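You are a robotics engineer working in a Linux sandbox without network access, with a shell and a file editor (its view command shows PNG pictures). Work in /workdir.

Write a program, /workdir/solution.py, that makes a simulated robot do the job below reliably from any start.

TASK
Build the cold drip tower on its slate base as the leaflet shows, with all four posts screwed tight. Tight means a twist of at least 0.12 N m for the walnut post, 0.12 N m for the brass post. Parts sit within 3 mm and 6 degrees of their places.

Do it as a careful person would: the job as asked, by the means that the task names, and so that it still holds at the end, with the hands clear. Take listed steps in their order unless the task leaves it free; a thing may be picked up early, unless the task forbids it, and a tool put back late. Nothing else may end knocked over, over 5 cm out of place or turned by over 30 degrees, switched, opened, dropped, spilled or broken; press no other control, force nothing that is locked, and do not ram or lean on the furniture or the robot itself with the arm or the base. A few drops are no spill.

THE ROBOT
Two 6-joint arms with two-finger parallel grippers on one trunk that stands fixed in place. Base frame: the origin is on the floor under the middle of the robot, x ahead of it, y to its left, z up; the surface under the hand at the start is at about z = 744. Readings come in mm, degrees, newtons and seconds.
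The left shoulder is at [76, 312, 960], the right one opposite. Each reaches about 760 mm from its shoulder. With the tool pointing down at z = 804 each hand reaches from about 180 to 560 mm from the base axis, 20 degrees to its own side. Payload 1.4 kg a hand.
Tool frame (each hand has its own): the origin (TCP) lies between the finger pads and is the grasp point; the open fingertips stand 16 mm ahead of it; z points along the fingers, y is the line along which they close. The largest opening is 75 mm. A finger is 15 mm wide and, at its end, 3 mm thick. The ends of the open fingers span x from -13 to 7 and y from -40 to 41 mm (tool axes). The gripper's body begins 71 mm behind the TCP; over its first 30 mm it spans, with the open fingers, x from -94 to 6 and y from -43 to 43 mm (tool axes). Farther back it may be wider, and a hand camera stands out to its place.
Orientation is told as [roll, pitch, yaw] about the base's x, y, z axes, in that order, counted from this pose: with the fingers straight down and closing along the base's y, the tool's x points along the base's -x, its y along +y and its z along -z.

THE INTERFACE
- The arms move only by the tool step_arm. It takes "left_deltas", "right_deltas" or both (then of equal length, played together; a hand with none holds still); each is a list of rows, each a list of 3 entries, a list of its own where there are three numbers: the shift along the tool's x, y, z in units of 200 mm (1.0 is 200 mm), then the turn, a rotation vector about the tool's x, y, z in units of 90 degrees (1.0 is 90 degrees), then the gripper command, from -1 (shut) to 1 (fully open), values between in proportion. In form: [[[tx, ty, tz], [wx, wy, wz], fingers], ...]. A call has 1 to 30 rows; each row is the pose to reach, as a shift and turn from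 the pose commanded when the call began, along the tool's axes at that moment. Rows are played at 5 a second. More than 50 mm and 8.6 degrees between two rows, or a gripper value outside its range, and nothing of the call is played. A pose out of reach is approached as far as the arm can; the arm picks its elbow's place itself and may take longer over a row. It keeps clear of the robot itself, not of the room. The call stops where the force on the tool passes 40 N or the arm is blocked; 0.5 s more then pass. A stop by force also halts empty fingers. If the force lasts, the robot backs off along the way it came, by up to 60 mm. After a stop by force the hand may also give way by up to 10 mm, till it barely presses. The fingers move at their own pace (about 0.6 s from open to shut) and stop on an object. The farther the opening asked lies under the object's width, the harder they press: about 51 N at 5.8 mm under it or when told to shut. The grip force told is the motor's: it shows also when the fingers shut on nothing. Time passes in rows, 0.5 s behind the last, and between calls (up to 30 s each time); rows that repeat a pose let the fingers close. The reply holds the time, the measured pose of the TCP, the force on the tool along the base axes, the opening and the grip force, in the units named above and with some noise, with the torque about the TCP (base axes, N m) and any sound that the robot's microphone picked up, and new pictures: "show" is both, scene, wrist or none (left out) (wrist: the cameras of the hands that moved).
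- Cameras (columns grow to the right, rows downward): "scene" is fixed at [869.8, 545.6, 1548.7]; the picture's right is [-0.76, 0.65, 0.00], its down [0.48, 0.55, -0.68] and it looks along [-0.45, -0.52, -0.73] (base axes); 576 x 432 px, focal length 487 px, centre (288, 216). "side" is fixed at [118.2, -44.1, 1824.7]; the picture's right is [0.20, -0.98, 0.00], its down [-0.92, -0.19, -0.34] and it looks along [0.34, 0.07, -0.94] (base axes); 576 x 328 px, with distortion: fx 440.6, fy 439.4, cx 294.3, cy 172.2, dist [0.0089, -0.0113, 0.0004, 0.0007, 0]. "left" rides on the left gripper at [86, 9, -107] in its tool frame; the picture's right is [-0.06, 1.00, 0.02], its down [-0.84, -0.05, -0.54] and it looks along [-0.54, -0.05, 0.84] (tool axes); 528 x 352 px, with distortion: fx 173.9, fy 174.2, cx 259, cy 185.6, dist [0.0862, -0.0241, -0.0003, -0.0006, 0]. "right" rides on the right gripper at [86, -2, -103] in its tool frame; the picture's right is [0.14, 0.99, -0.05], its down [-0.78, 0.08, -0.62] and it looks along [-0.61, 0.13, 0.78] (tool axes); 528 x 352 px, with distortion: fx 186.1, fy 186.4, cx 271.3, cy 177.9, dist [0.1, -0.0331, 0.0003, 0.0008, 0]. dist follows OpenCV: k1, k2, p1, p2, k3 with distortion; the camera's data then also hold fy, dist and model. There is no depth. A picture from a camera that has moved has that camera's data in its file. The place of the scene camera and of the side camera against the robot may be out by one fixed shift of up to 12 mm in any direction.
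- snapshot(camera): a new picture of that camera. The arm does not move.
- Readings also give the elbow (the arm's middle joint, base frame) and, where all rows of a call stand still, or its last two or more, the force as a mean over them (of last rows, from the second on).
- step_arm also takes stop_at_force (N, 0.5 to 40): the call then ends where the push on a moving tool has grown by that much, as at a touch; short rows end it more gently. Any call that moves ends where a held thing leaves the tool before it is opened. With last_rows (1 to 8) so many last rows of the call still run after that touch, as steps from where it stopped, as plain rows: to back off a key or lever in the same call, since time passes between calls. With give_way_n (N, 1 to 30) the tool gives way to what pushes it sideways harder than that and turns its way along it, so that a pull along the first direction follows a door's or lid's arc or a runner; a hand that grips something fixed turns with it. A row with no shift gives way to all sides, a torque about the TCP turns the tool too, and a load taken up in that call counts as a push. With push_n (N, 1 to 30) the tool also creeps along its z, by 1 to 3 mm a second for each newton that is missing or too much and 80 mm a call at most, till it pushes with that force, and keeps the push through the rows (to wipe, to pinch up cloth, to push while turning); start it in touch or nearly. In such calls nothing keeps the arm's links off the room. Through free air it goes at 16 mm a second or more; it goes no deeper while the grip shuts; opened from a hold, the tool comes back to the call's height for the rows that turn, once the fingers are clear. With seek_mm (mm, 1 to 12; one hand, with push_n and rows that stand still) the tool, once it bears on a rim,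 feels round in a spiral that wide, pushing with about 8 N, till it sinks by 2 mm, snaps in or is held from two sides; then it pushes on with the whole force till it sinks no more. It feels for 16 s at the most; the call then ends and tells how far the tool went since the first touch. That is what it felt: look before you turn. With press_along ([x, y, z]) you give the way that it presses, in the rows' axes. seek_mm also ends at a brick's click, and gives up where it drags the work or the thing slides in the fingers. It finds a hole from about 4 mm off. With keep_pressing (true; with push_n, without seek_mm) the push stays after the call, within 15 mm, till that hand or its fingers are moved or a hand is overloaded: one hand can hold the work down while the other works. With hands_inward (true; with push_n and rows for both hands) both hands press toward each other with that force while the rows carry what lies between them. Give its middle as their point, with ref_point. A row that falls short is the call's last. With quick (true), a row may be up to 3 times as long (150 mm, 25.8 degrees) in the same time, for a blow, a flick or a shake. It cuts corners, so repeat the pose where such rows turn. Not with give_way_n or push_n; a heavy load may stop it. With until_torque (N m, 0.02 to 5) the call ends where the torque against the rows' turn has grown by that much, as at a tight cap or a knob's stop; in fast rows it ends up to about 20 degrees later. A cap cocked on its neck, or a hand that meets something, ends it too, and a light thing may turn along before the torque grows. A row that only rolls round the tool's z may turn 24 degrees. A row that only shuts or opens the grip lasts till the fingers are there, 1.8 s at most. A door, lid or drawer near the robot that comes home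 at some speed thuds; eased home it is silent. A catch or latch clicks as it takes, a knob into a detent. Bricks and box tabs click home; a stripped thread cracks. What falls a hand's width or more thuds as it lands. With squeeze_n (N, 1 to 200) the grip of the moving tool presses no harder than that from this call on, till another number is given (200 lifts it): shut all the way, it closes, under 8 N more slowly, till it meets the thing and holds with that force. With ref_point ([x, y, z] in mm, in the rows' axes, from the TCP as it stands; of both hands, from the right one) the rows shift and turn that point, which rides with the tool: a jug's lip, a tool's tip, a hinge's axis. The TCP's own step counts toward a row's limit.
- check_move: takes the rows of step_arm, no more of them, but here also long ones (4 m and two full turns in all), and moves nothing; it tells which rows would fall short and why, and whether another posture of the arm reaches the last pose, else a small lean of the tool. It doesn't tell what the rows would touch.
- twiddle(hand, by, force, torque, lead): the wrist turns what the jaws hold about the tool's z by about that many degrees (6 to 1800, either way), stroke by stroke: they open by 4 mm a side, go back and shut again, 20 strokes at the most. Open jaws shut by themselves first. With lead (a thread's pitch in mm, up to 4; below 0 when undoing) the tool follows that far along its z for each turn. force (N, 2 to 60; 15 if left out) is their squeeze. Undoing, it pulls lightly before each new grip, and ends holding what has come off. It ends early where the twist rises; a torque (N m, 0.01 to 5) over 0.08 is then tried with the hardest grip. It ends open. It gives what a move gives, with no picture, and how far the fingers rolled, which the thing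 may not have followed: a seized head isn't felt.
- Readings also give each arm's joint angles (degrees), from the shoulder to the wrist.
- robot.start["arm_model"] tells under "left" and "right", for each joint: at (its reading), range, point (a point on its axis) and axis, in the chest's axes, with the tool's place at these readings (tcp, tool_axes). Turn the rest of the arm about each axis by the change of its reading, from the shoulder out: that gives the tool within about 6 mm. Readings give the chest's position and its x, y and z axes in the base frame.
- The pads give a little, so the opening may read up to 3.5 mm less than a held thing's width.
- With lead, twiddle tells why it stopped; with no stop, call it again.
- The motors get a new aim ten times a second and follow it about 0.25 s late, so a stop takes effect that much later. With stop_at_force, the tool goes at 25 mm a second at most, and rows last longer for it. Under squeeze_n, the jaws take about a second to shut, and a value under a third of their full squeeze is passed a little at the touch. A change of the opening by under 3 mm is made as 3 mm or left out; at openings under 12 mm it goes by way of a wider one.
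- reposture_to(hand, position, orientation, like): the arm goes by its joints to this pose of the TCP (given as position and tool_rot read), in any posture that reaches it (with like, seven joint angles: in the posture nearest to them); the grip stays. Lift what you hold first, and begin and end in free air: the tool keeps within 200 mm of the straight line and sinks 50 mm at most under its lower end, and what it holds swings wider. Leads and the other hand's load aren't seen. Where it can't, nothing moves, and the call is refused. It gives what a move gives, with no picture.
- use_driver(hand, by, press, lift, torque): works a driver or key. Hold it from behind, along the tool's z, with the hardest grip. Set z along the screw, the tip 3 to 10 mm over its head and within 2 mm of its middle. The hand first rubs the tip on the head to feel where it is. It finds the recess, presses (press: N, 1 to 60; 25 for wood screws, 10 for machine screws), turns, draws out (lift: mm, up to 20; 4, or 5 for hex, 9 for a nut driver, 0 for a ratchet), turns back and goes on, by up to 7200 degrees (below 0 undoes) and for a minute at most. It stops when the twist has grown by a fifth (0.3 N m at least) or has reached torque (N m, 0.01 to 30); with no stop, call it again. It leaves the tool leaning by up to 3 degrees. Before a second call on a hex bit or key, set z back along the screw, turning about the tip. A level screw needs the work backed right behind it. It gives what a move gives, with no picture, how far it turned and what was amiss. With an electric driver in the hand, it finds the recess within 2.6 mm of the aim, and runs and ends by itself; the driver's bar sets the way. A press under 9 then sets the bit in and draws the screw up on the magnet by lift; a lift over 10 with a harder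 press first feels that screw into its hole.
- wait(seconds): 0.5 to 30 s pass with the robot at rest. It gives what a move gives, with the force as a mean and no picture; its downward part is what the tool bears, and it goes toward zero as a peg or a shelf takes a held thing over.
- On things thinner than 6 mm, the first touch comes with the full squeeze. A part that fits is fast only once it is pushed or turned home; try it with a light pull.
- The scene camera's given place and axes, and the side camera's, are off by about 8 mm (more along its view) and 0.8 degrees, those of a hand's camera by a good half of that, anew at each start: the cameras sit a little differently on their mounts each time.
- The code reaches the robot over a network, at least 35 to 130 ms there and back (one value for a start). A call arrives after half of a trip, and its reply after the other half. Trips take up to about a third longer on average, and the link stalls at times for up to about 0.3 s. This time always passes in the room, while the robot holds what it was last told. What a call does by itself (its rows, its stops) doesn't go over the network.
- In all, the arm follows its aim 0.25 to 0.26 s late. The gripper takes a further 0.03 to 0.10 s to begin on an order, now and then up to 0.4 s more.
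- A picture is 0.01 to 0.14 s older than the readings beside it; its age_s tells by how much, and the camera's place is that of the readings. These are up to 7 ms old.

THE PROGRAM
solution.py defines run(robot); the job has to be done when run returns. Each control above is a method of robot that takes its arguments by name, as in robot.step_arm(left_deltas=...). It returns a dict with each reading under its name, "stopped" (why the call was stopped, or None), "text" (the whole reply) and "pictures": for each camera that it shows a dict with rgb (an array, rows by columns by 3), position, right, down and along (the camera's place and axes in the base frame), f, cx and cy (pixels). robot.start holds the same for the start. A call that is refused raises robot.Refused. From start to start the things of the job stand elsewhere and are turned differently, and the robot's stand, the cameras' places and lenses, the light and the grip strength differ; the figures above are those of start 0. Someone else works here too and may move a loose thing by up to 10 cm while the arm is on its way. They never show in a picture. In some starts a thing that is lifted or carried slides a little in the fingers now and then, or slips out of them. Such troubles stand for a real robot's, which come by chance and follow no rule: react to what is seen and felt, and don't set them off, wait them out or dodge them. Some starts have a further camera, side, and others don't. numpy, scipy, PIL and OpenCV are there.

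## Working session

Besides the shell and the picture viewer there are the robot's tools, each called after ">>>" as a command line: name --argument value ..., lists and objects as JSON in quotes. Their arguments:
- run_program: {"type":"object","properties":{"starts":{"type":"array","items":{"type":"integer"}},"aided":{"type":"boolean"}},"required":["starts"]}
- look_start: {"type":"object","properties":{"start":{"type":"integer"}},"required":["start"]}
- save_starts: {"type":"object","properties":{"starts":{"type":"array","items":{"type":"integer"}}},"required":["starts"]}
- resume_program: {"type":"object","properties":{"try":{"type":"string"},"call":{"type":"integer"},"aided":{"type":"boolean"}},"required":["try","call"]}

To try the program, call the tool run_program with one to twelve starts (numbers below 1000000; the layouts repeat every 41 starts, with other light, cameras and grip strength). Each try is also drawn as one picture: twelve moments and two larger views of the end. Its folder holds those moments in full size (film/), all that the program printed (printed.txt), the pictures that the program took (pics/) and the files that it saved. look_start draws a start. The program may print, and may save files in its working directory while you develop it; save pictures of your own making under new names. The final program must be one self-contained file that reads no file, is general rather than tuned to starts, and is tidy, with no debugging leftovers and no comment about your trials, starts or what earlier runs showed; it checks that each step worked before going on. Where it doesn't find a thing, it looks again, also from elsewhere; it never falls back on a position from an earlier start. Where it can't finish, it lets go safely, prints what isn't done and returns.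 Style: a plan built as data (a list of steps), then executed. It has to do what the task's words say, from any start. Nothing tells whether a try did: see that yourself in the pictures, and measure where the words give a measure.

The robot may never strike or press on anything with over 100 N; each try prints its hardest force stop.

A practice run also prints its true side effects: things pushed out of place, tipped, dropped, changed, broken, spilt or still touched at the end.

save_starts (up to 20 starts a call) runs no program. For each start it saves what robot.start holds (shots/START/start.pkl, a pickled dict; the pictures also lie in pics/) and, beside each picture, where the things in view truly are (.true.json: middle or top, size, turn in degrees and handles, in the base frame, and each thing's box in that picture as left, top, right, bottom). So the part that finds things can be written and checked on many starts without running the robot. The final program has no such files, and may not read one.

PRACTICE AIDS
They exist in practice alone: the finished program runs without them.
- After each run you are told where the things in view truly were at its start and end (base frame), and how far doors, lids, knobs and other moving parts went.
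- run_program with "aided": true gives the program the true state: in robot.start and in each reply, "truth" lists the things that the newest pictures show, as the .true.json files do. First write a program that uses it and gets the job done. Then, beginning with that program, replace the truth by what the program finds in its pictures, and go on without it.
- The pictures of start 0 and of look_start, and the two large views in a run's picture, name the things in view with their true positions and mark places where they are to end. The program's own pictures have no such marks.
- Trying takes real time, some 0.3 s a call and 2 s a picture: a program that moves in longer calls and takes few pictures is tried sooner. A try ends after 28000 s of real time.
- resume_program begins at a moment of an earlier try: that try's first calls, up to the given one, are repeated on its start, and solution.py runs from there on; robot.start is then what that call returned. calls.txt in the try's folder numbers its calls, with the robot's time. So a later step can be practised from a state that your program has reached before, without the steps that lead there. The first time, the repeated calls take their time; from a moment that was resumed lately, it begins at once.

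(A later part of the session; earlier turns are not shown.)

View /workdir/tmp/a.png

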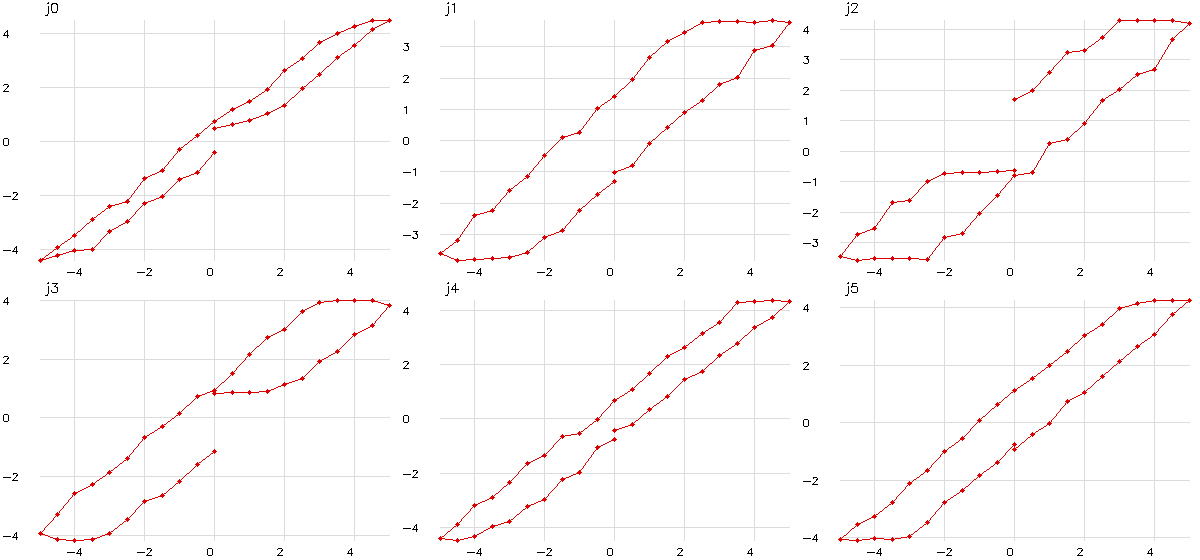

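```bash
cd /workdir && ls && wc -l src/*.py dev/*.py && cat src/a_geometry.py src/b_shapes.py
```

```text
dev
pics
runs
shots
solution.py
src
start0
tmp
   200 src/a_geometry.py
   298 src/b_shapes.py
   524 src/c_vision.py
   360 src/d_finding.py
   146 src/e_motion.py
   291 src/f_planning.py
    37 src/g_plan.py
   142 src/h_looking.py
   339 src/i_building.py
    15 dev/a3.py
    52 dev/boxpnp.py
     4 dev/build.py
    10 dev/calls.py
     4 dev/ck.py
    89 dev/dlib.py
    14 dev/e1.py
    32 dev/e2.py
    31 dev/e3.py
    32 dev/e4.py
    14 dev/e5.py
    60 dev/est.py
    21 dev/evt.py
    26 dev/fake.py
    59 dev/fitfinger.py
    47 dev/fitk.py
     1 dev/lim.py
     8 dev/mont.py
    59 dev/off.py
    18 dev/plot.py
    25 dev/rec.py
    17 dev/rect.py
    43 dev/sba.py
  2353 dev/sol.py
     8 dev/sub.py
    15 dev/t1.py
    19 dev/t10.py
    36 dev/t11.py
    32 dev/t12.py
    10 dev/t13.py
    14 dev/t14.py
     3 dev/t15.py
    14 dev/t16.py
    23 dev/t17.py
    15 dev/t18.py
    23 dev/t2.py
     7 dev/t3.py
     9 dev/t4.py
    18 dev/t5.py
    29 dev/t6.py
    13 dev/t7.py
    19 dev/t8.py
    18 dev/t9.py
    10 dev/tr.py
    22 dev/view.py
    31 dev/x1.py
    22 dev/x2.py
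    22 dev/x3.py
    88 dev/xlib.py
  5891 total
"""Builds the cold drip tower on its slate base.

The hand cameras calibrate the arms and locate the parts by fitting shape models
to edges. PLAN lists the leaflet's steps; each is carried out and then checked.
Lengths are in mm, angles in degrees, poses are 4 x 4 matrices in the base frame.
"""
from copy import copy
from dataclasses import dataclass
from itertools import combinations, product

import cv2
import numpy as np
from scipy.spatial import cKDTree
from scipy.spatial.transform import Rotation

# ---------------------------------------------------------------- geometry

RAD = np.pi / 180
EX, EY, EZ = np.eye(3)


class Failed(Exception):
    """An action did not have the result it was meant to have."""


class Missed(Failed):
    """The pictures do not show a thing where it is believed to be."""

    def __init__(self, thing):
        super().__init__(f"the {thing.shape.name} is not seen where it should be")
        self.thing = thing


def norm(v):
    return np.sqrt(np.sum(np.square(v), axis=-1))


def unit(v):
    return v / np.maximum(norm(v), 1e-12)[..., None]


def shift(offset):
    offset = np.asarray(offset, float)
    pose = np.tile(np.eye(4), offset.shape[:-1] + (1, 1))
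    pose[..., :3, 3] = offset
    return pose


def turn(axis, angle=1.0):
    vector = np.asarray(angle, float)[..., None] * axis * RAD
    pose = shift(np.zeros_like(vector))
    matrix = Rotation.from_rotvec(vector.reshape(-1, 3)).as_matrix()
    pose[..., :3, :3] = matrix.reshape(vector.shape + (3,))
    return pose


def inverse(pose):
    return np.linalg.inv(pose)


def attitude_of(pose):
    return shift(-pose[..., :3, 3]) @ pose


def rotated(pose, vectors):
    return np.asarray(vectors, float) @ np.swapaxes(pose[..., :3, :3], -1, -2)


def placed(pose, points):
    origin = pose[..., :3, 3]
    return rotated(pose, points) + (origin if np.ndim(points) == 1 else origin[..., None, :])


def raised(pose, height):
    return shift(np.multiply.outer(height, EZ)) @ pose


def backed(tool, distance):
    return tool @ shift(np.multiply.outer(distance, -EZ))


def twisted(pose, twist):
    """The pose shifted by twist[:3] and turned about its origin by twist[3:]."""
    result = turn(twist[..., 3:]) @ pose
    result[..., :3, 3] = pose[..., :3, 3] + twist[..., :3]
    return result


def twist_between(start, end):
    angle = Rotation.from_matrix(end[:3, :3] @ start[:3, :3].T).as_rotvec() / RAD
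    return np.r_[end[:3, 3] - start[:3, 3], angle]


def twist_transfer(source, target):
    """Matrix that restates a twist about one point as a twist about another."""
    matrix = np.eye(6)
    matrix[:3, 3:] = np.cross(np.eye(3), target - source).T * RAD
    return matrix


def lean(pose):
    return np.arccos(np.clip(pose[..., 2, 2], -1, 1)) / RAD


def is_lying(pose):
    return 45 < lean(pose) < 135


def heading(vector):
    return np.arctan2(vector[..., 1], vector[..., 0]) / RAD


def aligned(pose, direction):
    """The pose turned by the least angle that points its z along the direction."""
    axis = np.cross(pose[:3, 2], direction)
    angle = np.arctan2(norm(axis), pose[:3, 2] @ direction) / RAD
    return twisted(pose, np.r_[0, 0, 0, unit(axis) * angle])


# -------------------------------------------------------------- kinematics

SIDE = {"left": 1, "right": -1}
OTHER = {"left": "right", "right": "left"}
STANDS = {hand: shift((60, 300 * side, 960)) for hand, side in SIDE.items()}
JOINT_AXES = np.array([EZ, EY, EY, EY, EZ, EX])
LINKS = np.array([(0, 0, 0), (20, 0, 0), (0, 0, 264), (245, 0, 60), (74, 0, 0), (0, 0, 0)])
FLANGE = shift((166.25, 0, -44)) @ turn(EY, 90)
JOINT_LOW = np.array([-140, -88, -74, -88, -88, -118])
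JOINT_HIGH = np.array([140, 118, 85, 88, 88, 118])
FULL_OPENING = 75.0
LINK_MASSES = [(1, 1.3, (0, 0, 132)), (2, 1.0, (122, 0, 45)), (3, 0.45, (60, 0, 45)),
               (4, 0.4, (20, 0, 0)), (5, 0.7, (75, 0, -5))]


def link_frames(stand, joints):
    """Frames of the six links and of the tool."""
    frames = [stand]
    for k in range(6):
        frames.append(frames[-1] @ shift(LINKS[k]) @ turn(JOINT_AXES[k], joints[..., k]))
    return np.stack(frames[1:] + [frames[-1] @ FLANGE], axis=-3)


def forward(stand, joints):
    return link_frames(stand, joints)[..., 6, :, :]


def backward(stand, pose):
    """Joint angles for a tool pose; beyond reach the elbow ends outside its range."""
    wrist = inverse(stand) @ pose @ inverse(FLANGE)
    centre = wrist[..., :3, 3]
    swing = heading(centre)
    m = turn(EZ, -swing) @ wrist
    pitch = np.arctan2(-m[..., 2, 0], m[..., 0, 0])
    x = norm(centre[..., :2]) - LINKS[1, 0] - LINKS[4, 0] * np.cos(pitch)
    z = centre[..., 2] + LINKS[4, 0] * np.sin(pitch)
    upper, lower = norm(LINKS[2]), norm(LINKS[3])
    bend = np.arccos(np.clip((x * x + z * z - upper ** 2 - lower ** 2) / (2 * upper * lower), -1, 1))
    lift = np.arctan2(x, z) - np.arctan2(lower * np.sin(bend), upper + lower * np.cos(bend))
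    elbow = bend - np.arctan2(LINKS[3, 0], LINKS[3, 2])
    return np.stack([swing * RAD, lift, elbow, pitch - lift - elbow,
                     np.arcsin(np.clip(m[..., 1, 0], -1, 1)),
                     np.arctan2(-m[..., 1, 2], m[..., 1, 1])], axis=-1) / RAD


def joint_room(joints):
    return np.minimum(joints - JOINT_LOW, JOINT_HIGH - joints).min(axis=-1)


def jacobian(frames):
    """Twist of the tool for one degree at each joint."""
    axes = np.einsum("kij,kj->ki", frames[:6, :3, :3], JOINT_AXES)
    return np.r_[np.cross(axes, frames[6, :3, 3] - frames[:6, :3, 3]).T * RAD, axes.T]


def gravity_torques(joints):
    frames = link_frames(np.eye(4), joints)
    levers = np.cross(np.einsum("kij,kj->ki", frames[:6, :3, :3], JOINT_AXES), EZ)
    torques = np.zeros(6)
    for link, mass, centre in LINK_MASSES:
        moments = np.sum((placed(frames[link], centre) - frames[:6, :3, 3]) * levers, axis=1)
        torques[:link + 1] += 0.00981 * mass * moments[:link + 1]
    return torques


def read_pose(hand, reply):
    roll, pitch, yaw = reply[hand + "_tool_rot"]
    attitude = turn(EZ, yaw) @ turn(EY, pitch) @ turn(EX, roll) @ turn(EY, 180)
    return shift(reply[hand + "_position"]) @ attitude


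def read_joints(hand, reply):
    """The joint readings, sharpened by the finer reading of the tool's pose."""
    told, side = reply[hand + "_joint angles"], SIDE[hand]
    joints = np.array([-side * told[0], told[1], told[3] - 90, told[4],
                       side * (told[5] - 90), -side * told[6]])
    weights = np.repeat([0.3, 1.0], 3)
    frames = link_frames(STANDS[hand], joints)
    slope = jacobian(frames) * weights[:, None]
    miss = twist_between(frames[6], read_pose(hand, reply)) * weights
    return joints + np.linalg.solve(slope.T @ slope + np.eye(6), slope.T @ miss)
# ------------------------------------------------------------------ shapes

EDGE_STEP = 2.5
FACETS = 12


def prism(x, low, high):
    """Bounding planes of a cone's frustum between two (radius, height) pairs."""
    (r0, z0), (r1, z1) = low, high
    out, up = unit(np.array([z1 - z0, r0 - r1], float))
    a = np.arange(FACETS) * 2 * np.pi / FACETS
    sides = np.c_[out * np.cos(a), out * np.sin(a), np.full(FACETS, up),
                  -out * (0.966 * r0 + x * np.cos(a)) - up * z0]
    return np.r_[sides, [[0, 0, -1, z0], [0, 0, 1, -z1]]]


def block(low, high):
    """Bounding planes of a box."""
    return np.resize(np.r_[np.c_[-np.eye(3), low], np.c_[np.eye(3), np.negative(high)]], (FACETS + 2, 4))


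def depth_outside(solids, points):
    """How far each point lies outside each convex solid."""
    flat = solids.reshape(-1, 4).astype(np.float32)
    heights = flat[:, :3] @ points.reshape(-1, 3).T.astype(np.float32) + flat[:, 3:]
    depth = heights.reshape(len(solids), FACETS + 2, points.size // 3).max(axis=1)
    return depth.T.reshape(points.shape[:-1] + (len(solids),))


def hidden(solids, points, eye, slack=0.25):
    """Whether a solid lies between each point and the eye."""
    flat = solids.reshape(-1, 4).astype(np.float32)
    shape = (len(solids), FACETS + 2, points.size // 3)
    start = flat[:, :3] @ points.reshape(-1, 3).T.astype(np.float32) + flat[:, 3:] + slack
    rate = flat[:, :3] @ (eye - points).reshape(-1, 3).T.astype(np.float32)
    crossing = -start / np.where(rate == 0, 1e-9, rate)
    enter = np.where(rate < 0, crossing, 0).reshape(shape).max(axis=1, initial=0)
    leave = np.where(rate >= 0, crossing, 1).reshape(shape).min(axis=1, initial=1)
    return (enter < leave).any(axis=0).reshape(points.shape[:-1])


def outside(gaps):
    """Signed distance from a box, given the gaps to it along its axes."""
    return norm(np.maximum(gaps, 0)) + np.minimum(gaps.max(axis=-1), 0)


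def straight_edge(start, end, face, other_face):
    """Edge samples: point, tangent and the spans of the two faces that meet there."""
    start, end = np.array(start, float), np.array(end, float)
    count = max(1, int(norm(end - start) / EDGE_STEP) - 1)
    points = start + np.outer(np.arange(1, count + 1) / (count + 1), end - start)
    return np.stack(np.broadcast_arrays(points, unit(end - start), face, other_face), axis=1)


def round_edge(x, corner, before, after):
    count = max(8, int(2 * np.pi * corner[0] / EDGE_STEP))
    a = np.arange(count) * 2 * np.pi / count
    out = np.c_[np.cos(a), np.sin(a), 0 * a]
    point, face, other_face = (out * r + EZ * z for r, z in (corner, before, after))
    return np.stack([point + EX * x, np.cross(EZ, out), face - point, other_face - point], axis=1)


class Shape:
    """Edges, smooth flanks and solids of a part, with its foot at the origin."""

    def __init__(self, name, clear=False):
        self.name, self.clear = name, clear
        self.edges = np.zeros((0, 4, 3))
        self.tubes = np.zeros(0)
        self.flanks = np.zeros((0, 5))
        self.solids = np.zeros((0, FACETS + 2, 4))
        self.sleeves = np.zeros((0, 5))
        self.box = self.mouth = None
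        self.round = True
        self.paint = []

    def _add_edges(self, edges, tube=0.0):
        self.edges = np.r_[self.edges, edges]
        self.tubes = np.r_[self.tubes, np.full(len(edges), tube)]
        self.height = self.edges[:, 0, 2].max()
        self.radius = norm(self.edges[:, 0, :2]).max()

    def turned(self, *profile, at=(0,)):
        """Add a turned piece; its (radius, height) profile runs up the outside, then inward."""
        bore = profile[-1][0] or -np.inf
        for x in at:
            for before, corner, after in zip(((0, profile[0][1]),) + profile, profile, profile[1:]):
                self._add_edges(round_edge(x, corner, before, after))
            for (r0, z0), (r1, z1) in zip(profile, profile[1:]):
                if z1 > z0:
                    count = max(1, int((z1 - z0) / EDGE_STEP) - 1)
                    facing = unit(np.array([z1 - z0, r0 - r1], float))
                    self.flanks = np.r_[self.flanks, [
                        (x, r0 + t * (r1 - r0), z0 + t * (z1 - z0), *facing)
                        for t in np.arange(1, count + 1) / (count + 1)]]
                    self.solids = np.r_[self.solids, [prism(x, (r0, z0), (r1, z1))]]
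                    self.sleeves = np.r_[self.sleeves, [(x, min(bore, r0 - 2), max(r0, r1), z0, z1)]]
        return self

    def slab(self, length, width, height, holes=()):
        self.round, self.box = False, np.array([length, width, height]) / 2
        corners = np.array([(1, 1, 0), (-1, 1, 0), (-1, -1, 0), (1, -1, 0)]) * (length / 2, width / 2, 0)
        up = EZ * height
        for k in range(4):
            a, b, c = corners[k], corners[k - 1], corners[k - 2]
            self._add_edges(straight_edge(a, b, c - b, up))
            self._add_edges(straight_edge(a + up, b + up, c - b, -up))
            self._add_edges(straight_edge(b, b + up, a - b, c - b))
        for x, radius in holes:
            self._add_edges(round_edge(x, (radius, height), (radius + 9, height), (radius, 0)))
        self.solids = np.r_[self.solids, [block(corners[2], corners[0] + up)]]
        return self

    def dished(self, *profile):
        """Add the edges inside a hollow; the profile runs inward from its mouth."""
        self.mouth = profile[0][0]
        for before, corner, after in zip(profile, profile[1:], profile[2:]):
            self._add_edges(round_edge(0, corner, before, after))
        return self

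    def hoop(self, radius, height, tube):
        for side in (-1, 1):
            self._add_edges(round_edge(0, *[(radius, height)] * 3), side * tube)
        self.sleeves = np.r_[self.sleeves, [(0, radius - tube, radius + tube, height - tube, height + tube)]]
        return self

    def painted(self, colour, heights, radius=0.0, spots=None):
        """Note the colour that shows at these heights, on a circle or at the given spots."""
        if spots is None:
            spots = turn(EZ, np.arange(0, 360, 60 if radius else 360))[:, :2, 0] * radius
        self.paint.append((colour, np.array([(*spot, z) for spot in spots for z in heights], float)))
        return self

    def distance(self, points):
        x, inner, outer, low, high = self.sleeves.T
        r, z = np.hypot(points[..., :1] - x, points[..., 1:2]), points[..., 2:]
        gaps = np.stack([np.maximum(inner - r, r - outer), np.maximum(low - z, z - high)], axis=-1)
        nearest = outside(gaps).min(axis=-1, initial=np.inf)
        return nearest if self.round else np.minimum(nearest, outside(np.abs(points - self.box * EZ) - self.box))

    def balls(self):
        """Small spheres (x, y, z, radius) spread over the part's surface."""
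        x, r, z = self.flanks[:, :3].T
        rays = turn(EZ, np.arange(0, 360, 30))[:, None, :3, 0]
        points = np.r_[self.edges[:, 0], np.concatenate(rays * r[:, None] + np.c_[x, 0 * x, z])]
        chosen = np.unique(np.floor(points / (18, 18, 10)), axis=0, return_index=True)[1]
        return np.c_[points[chosen], np.ones(len(chosen))]

    def outline(self, eyes, stride=1):
        """Edge samples as seen from each eye, and which of them the part does not hide."""
        eyes = eyes[:, None]
        edges = np.tile(self.edges[::stride], (len(eyes), 1, 1, 1))
        if self.tubes.any():
            bulge = unit(np.cross(edges[:, :, 1], eyes - edges[:, :, 0])) * self.tubes[::stride, None]
            edges += bulge[:, :, None] * np.array([1, 0, -2, -2])[:, None]
        x, r, z, out, up = self.flanks[::stride].T
        relative = eyes - np.outer(x, EX)
        grazing = (r + up / out * (z - relative[..., 2])) / np.maximum(norm(relative[..., :2]), 1e-6)
        samples, exists = [edges], [np.ones(edges.shape[:2], bool)]
        for side in (-1, 1):
            a = heading(relative) * RAD + side * np.arccos(np.clip(grazing, -1, 1))
            ray = np.stack([np.cos(a), np.sin(a), 0 * a], axis=-1)
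            radial = ray * r[:, None]
            samples.append(np.stack([radial + np.outer(x, EX) + np.outer(z, EZ),
                                     np.outer(out, EZ) - ray * up[:, None], -2 * radial, -2 * radial], axis=2))
            exists.append(np.abs(grazing) < 0.95)
        samples = np.concatenate(samples, axis=1)
        points = samples[:, :, 0]
        seen = ~hidden(self.solids, points, eyes)
        if self.mouth:
            sight = eyes - points
            crossing = points + sight * (self.height - points[..., 2:]) / np.maximum(sight[..., 2:], 1e-3)
            seen |= norm(crossing[..., :2]) < self.mouth
        return samples, np.concatenate(exists, axis=1) & seen


BASE_TOP, WALNUT_TOP, BRASS_TOP, DECK_TOP = 19.6, 97.0, 100.0, 12.0
WALNUT_X, BRASS_X = 72.0, 50.0

# Brightness, redness and yellowness against the table's grey: the spread, then the usual shades.
COLOURS = {
    "table": [(0.16, 0.03, 0.04), (0, 0, 0)],
    "board": [(0.2, 0.06, 0.09), (0.1, 0.24, 0.39)],
    "slate": [(0.17, 0.04, 0.05), (-0.55, 0, -0.02)],
    "black": [(0.28, 0.06, 0.07), (-0.85, 0.04, 0.02)],
    "walnut": [(0.24, 0.09, 0.11), (-0.4, 0.35, 0.2)],
    "turned walnut": [(0.3, 0.09, 0.17), (-1.05, 0.48, 0.48), (-0.6, 0.38, 0.28)],
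    "cork": [(0.17, 0.06, 0.1), (0.06, 0.31, 0.44)],
    "glass": [(0.22, 0.1, 0.18), (0, 0.08, 0.15)],
    "amber": [(0.3, 0.17, 0.28), (-0.6, 0.55, 0.53)],
    "blue": [(0.25, 0.07, 0.14), (-0.48, -0.16, -0.17)],
    "white": [(0.14, 0.04, 0.05), (0.6, 0.05, 0.06), (0.33, 0.02, 0.06)],
    "steel": [(0.33, 0.05, 0.07), (0.5, 0.03, 0.03)],
    "red": [(0.28, 0.2, 0.14), (-0.15, 0.85, 0)],
    "brass": [(0.35, 0.12, 0.28), (0.1, 0.22, 0.9), (-0.35, 0.3, 1.05), (-0.85, 0.43, 1.55), (-1.3, 0.55, 2)],
    "beech": [(0.35, 0.12, 0.2), (-0.3, 0.45, 0.55)],
}

BOARD = (Shape("board").slab(270.5, 270.5, 10).painted("board", [10], spots=product((-120, -45, 45, 120), repeat=2))
         .painted("table", [0], spots=[(x, y) for a in (-152, 152) for b in (-90, 90) for x, y in ((a, b), (b, a))]))
BASE = (Shape("slate base").slab(190, 120, BASE_TOP).hoop(31.5, 21.6, 1.45)
        .turned((3.5, BASE_TOP), (3.5, 30.5), (0, 30.5), at=(-WALNUT_X, WALNUT_X))
        .painted("slate", [17], spots=product((-80, -40, 0, 40, 80), (-47, 47))))
LONG_DECK = (Shape("long deck").slab(170, 58, DECK_TOP, [(0, 19.2), (-WALNUT_X, 5.2), (WALNUT_X, 5.2)])
             .turned((3.5, DECK_TOP), (3.5, 22.7), (0, 22.7), at=(-BRASS_X, BRASS_X))
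             .painted("walnut", [9], spots=product((-75, -38, 38, 75), (-18, 18))))
SHORT_DECK = (Shape("short deck").slab(128, 58, DECK_TOP, [(0, 19.2), (-BRASS_X, 4.1), (BRASS_X, 4.1)])
              .painted("walnut", [9], spots=product((-55, -28, 28, 55), (-18, 18))))
COASTER = Shape("cork coaster").turned((28.4, 0), (28.5, 8.6), (0, 8.6)).painted("cork", [7], 20)
WALNUT_POST = (Shape("walnut post").turned((9.9, 0), (9.9, WALNUT_TOP), (4.7, WALNUT_TOP), (4.6, 107.5), (0, 107.5))
               .painted("turned walnut", [16, 48, 80]))
BRASS_POST = (Shape("brass post").turned((9, 0), (9, BRASS_TOP), (3.8, BRASS_TOP), (3.8, 123), (0, 123))
              .painted("brass", [16, 48, 80]))
SERVER = Shape("glass server", clear=True).turned((26.9, 0), (27.9, 69.5), (25.5, 69.5)).painted("glass", [24, 48])
RING = (Shape("seat ring").turned((18.5, 0), (19, 7.5), (23.9, 7.5), (23.9, 16), (14.8, 16), (14.8, 0))
        .painted("black", [12], 19.5))
AMBER_GLASS = (Shape("amber glass", clear=True).turned((13.6, 0), (14, 13.4), (27, 13.4), (27, 65.7), (24.5, 65.7))
               .painted("amber", [24, 48]))
BLUE_GLASS = (Shape("blue glass", clear=True).turned((13.6, 0), (14, 13.4), (27, 13.4), (27, 79.7), (24.5, 79.7))
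              .painted("blue", [24, 48]))
FILTER = (Shape("white filter").turned((22.3, 0), (22.8, 5.6), (2.5, 5.6), (2.5, 29.7), (6.9, 29.7), (6.7, 40), (0, 40))
          .painted("white", [4], 15))
SPREADER = (Shape("drip spreader").turned((23.2, 0), (23.5, 4.2), (27.7, 4.2), (28, 14.4), (24.8, 14.4), (24.8, 8))
            .dished((24.8, 14.4), (24.1, 5.5), (2.5, 2.5), (0, -4)).painted("steel", [8], 14))
NOZZLE = (Shape("drip nozzle").turned((5.8, 0), (6.6, 27), (11.6, 27), (11.6, 29.2), (2.3, 29.2), (2.3, 66.7),
                                      (7.5, 66.7), (7.3, 77.5), (0, 77.5))
          .painted("red", [72]).painted("brass", [16, 24]))
COVER = (Shape("walnut cover").turned((23.6, 0), (24, 4.5), (27.3, 4.5), (27.6, 12.9), (7.5, 12.9), (6.6, 25.5), (0, 25.5))
         .painted("walnut", [10], 19).painted("brass", [20]))
FINIAL = Shape("brass finial").turned((9, 0), (9.2, 19.2), (5, 25), (0, 25)).painted("brass", [8, 16])
HOLDER = Shape("wooden holder").turned((15.2, 0), (15.3, 26), (7.2, 26), (7.2, 0)).painted("beech", [16], 10)

# The three ridges of the finger on +y, from its root to its tip.
FINGER_INNER = np.array([(5, 3, -52), (5, 0.5, -11.8), (5, 0, 16)])
FINGER_OUTER = np.array([(5.1, 24.2, -52), (5, 7.6, -11.8), (5, 2.7, 16)])
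FINGER_BACK = np.array([(-54.5, 2.6, -38), (-18.7, 0.2, 1.2), (-5.2, 0.1, 16)])


def finger_edges(opening):
    """Edge samples of both fingers in the tool's frame."""
    edges = [straight_edge((4, -1, 16.5), (4, 3, 16.5), -9 * EZ, -9 * EZ)]
    for k in range(2):
        edges.append(straight_edge(*FINGER_OUTER[k:k + 2], -9 * EY, -9 * EY))
        edges.append(straight_edge(*FINGER_BACK[k:k + 2], 9 * EY, 9 * EY))
    edges = np.concatenate(edges)
    edges[:, 0, 1] += opening / 2
    return np.r_[edges, edges * (1, -1, 1)]


def gripper_hulls(opening):
    """Corner points of the convex pieces of the gripper that its own camera sees."""
    hulls = [np.array(list(product((-94, 8), (-48, 48), (-92, -53)))),
             np.array(list(product((-70, -14), (-30, 30), (-135, -92))))]
    for side in (1, -1):
        root = list(product((-94, 7), (3, 25), (-70, -50)))
        for corners in (np.r_[FINGER_INNER, FINGER_OUTER, FINGER_BACK, [(-72, 3, -55)]], root):
            hulls.append((corners + EY * opening / 2) * (1, side, 1))
    return hulls


def ball_row(start, end, count):
    return np.linspace(start, end, count)


FINGER_BALLS = np.concatenate([
    ball_row((4, 1.4, 14, 2), (-4, 1.4, 14, 2), 3), ball_row((3.5, 2, 8.5, 2.6), (-9, 1.5, 8.5, 2.4), 4),
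    ball_row((2.5, 2.6, 2, 3.3), (-15, 1.8, 2, 2.7), 4), ball_row((2, 3.3, -5.5, 4), (-21, 2.2, -5.5, 3.2), 4),
    ball_row((0.5, 4.5, -14, 5.2), (-28, 3, -14, 4), 4), ball_row((-1, 7, -24, 7), (-36, 4, -24, 5.5), 4),
    ball_row((-3, 10, -37, 9.5), (-46, 7, -37, 7.5), 4), ball_row((-4, 15, -55, 11), (-82, 12, -60, 10), 5)])
BODY_BALLS = np.concatenate(
    [ball_row((x, -30, -74, 14), (x, 30, -74, 14), 4) for x in (-8, -80)]
    + [ball_row((-26, y, -74, 14), (-62, y, -74, 14), 3) for y in (-30, 30)]
    + [list(product((1, -89), (-38, 38), [-68], [7])), ball_row((-44, 0, -100, 31), (-44, 0, -180, 31), 4),
       [(-80, 0, -98, 16)]])
ARM_BALLS = [(1, ball_row((0, 0, 90, 50), (0, 0, 264, 55), 3)),
             (2, ball_row((30, 0, 55, 48), (245, 0, 60, 42), 5)),
             (3, np.array([(35, 0, 0, 38), (74, 0, 62, 42), (35, 0, 50, 36)]))]


def hand_balls(opening, camera):
    """Spheres (x, y, z, radius) that cover the gripper and its camera, in the tool's frame."""
    finger = FINGER_BALLS + (0, opening / 2, 0, 0)
    housing = placed(camera, (0, 0, -12))
    bracket = ball_row((-10, 0, -122, 6), (*housing, 6), 8)[:-1]
    return np.r_[finger, finger * (1, -1, 1, 1), BODY_BALLS, bracket, [(*housing, 18)]]


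HAND_BALL_COUNT = len(hand_balls(0, np.eye(4)))


def moved_balls(pose, balls):
    centres = placed(pose, balls[:, :3])
    return np.concatenate([centres, np.broadcast_to(balls[:, 3:], centres.shape[:-1] + (1,))], axis=-1)


def arm_balls(frames, tool_balls):
    return np.concatenate([moved_balls(frames[..., link, :, :], balls)
                           for link, balls in ARM_BALLS + [(6, tool_balls)]], axis=-2)
```

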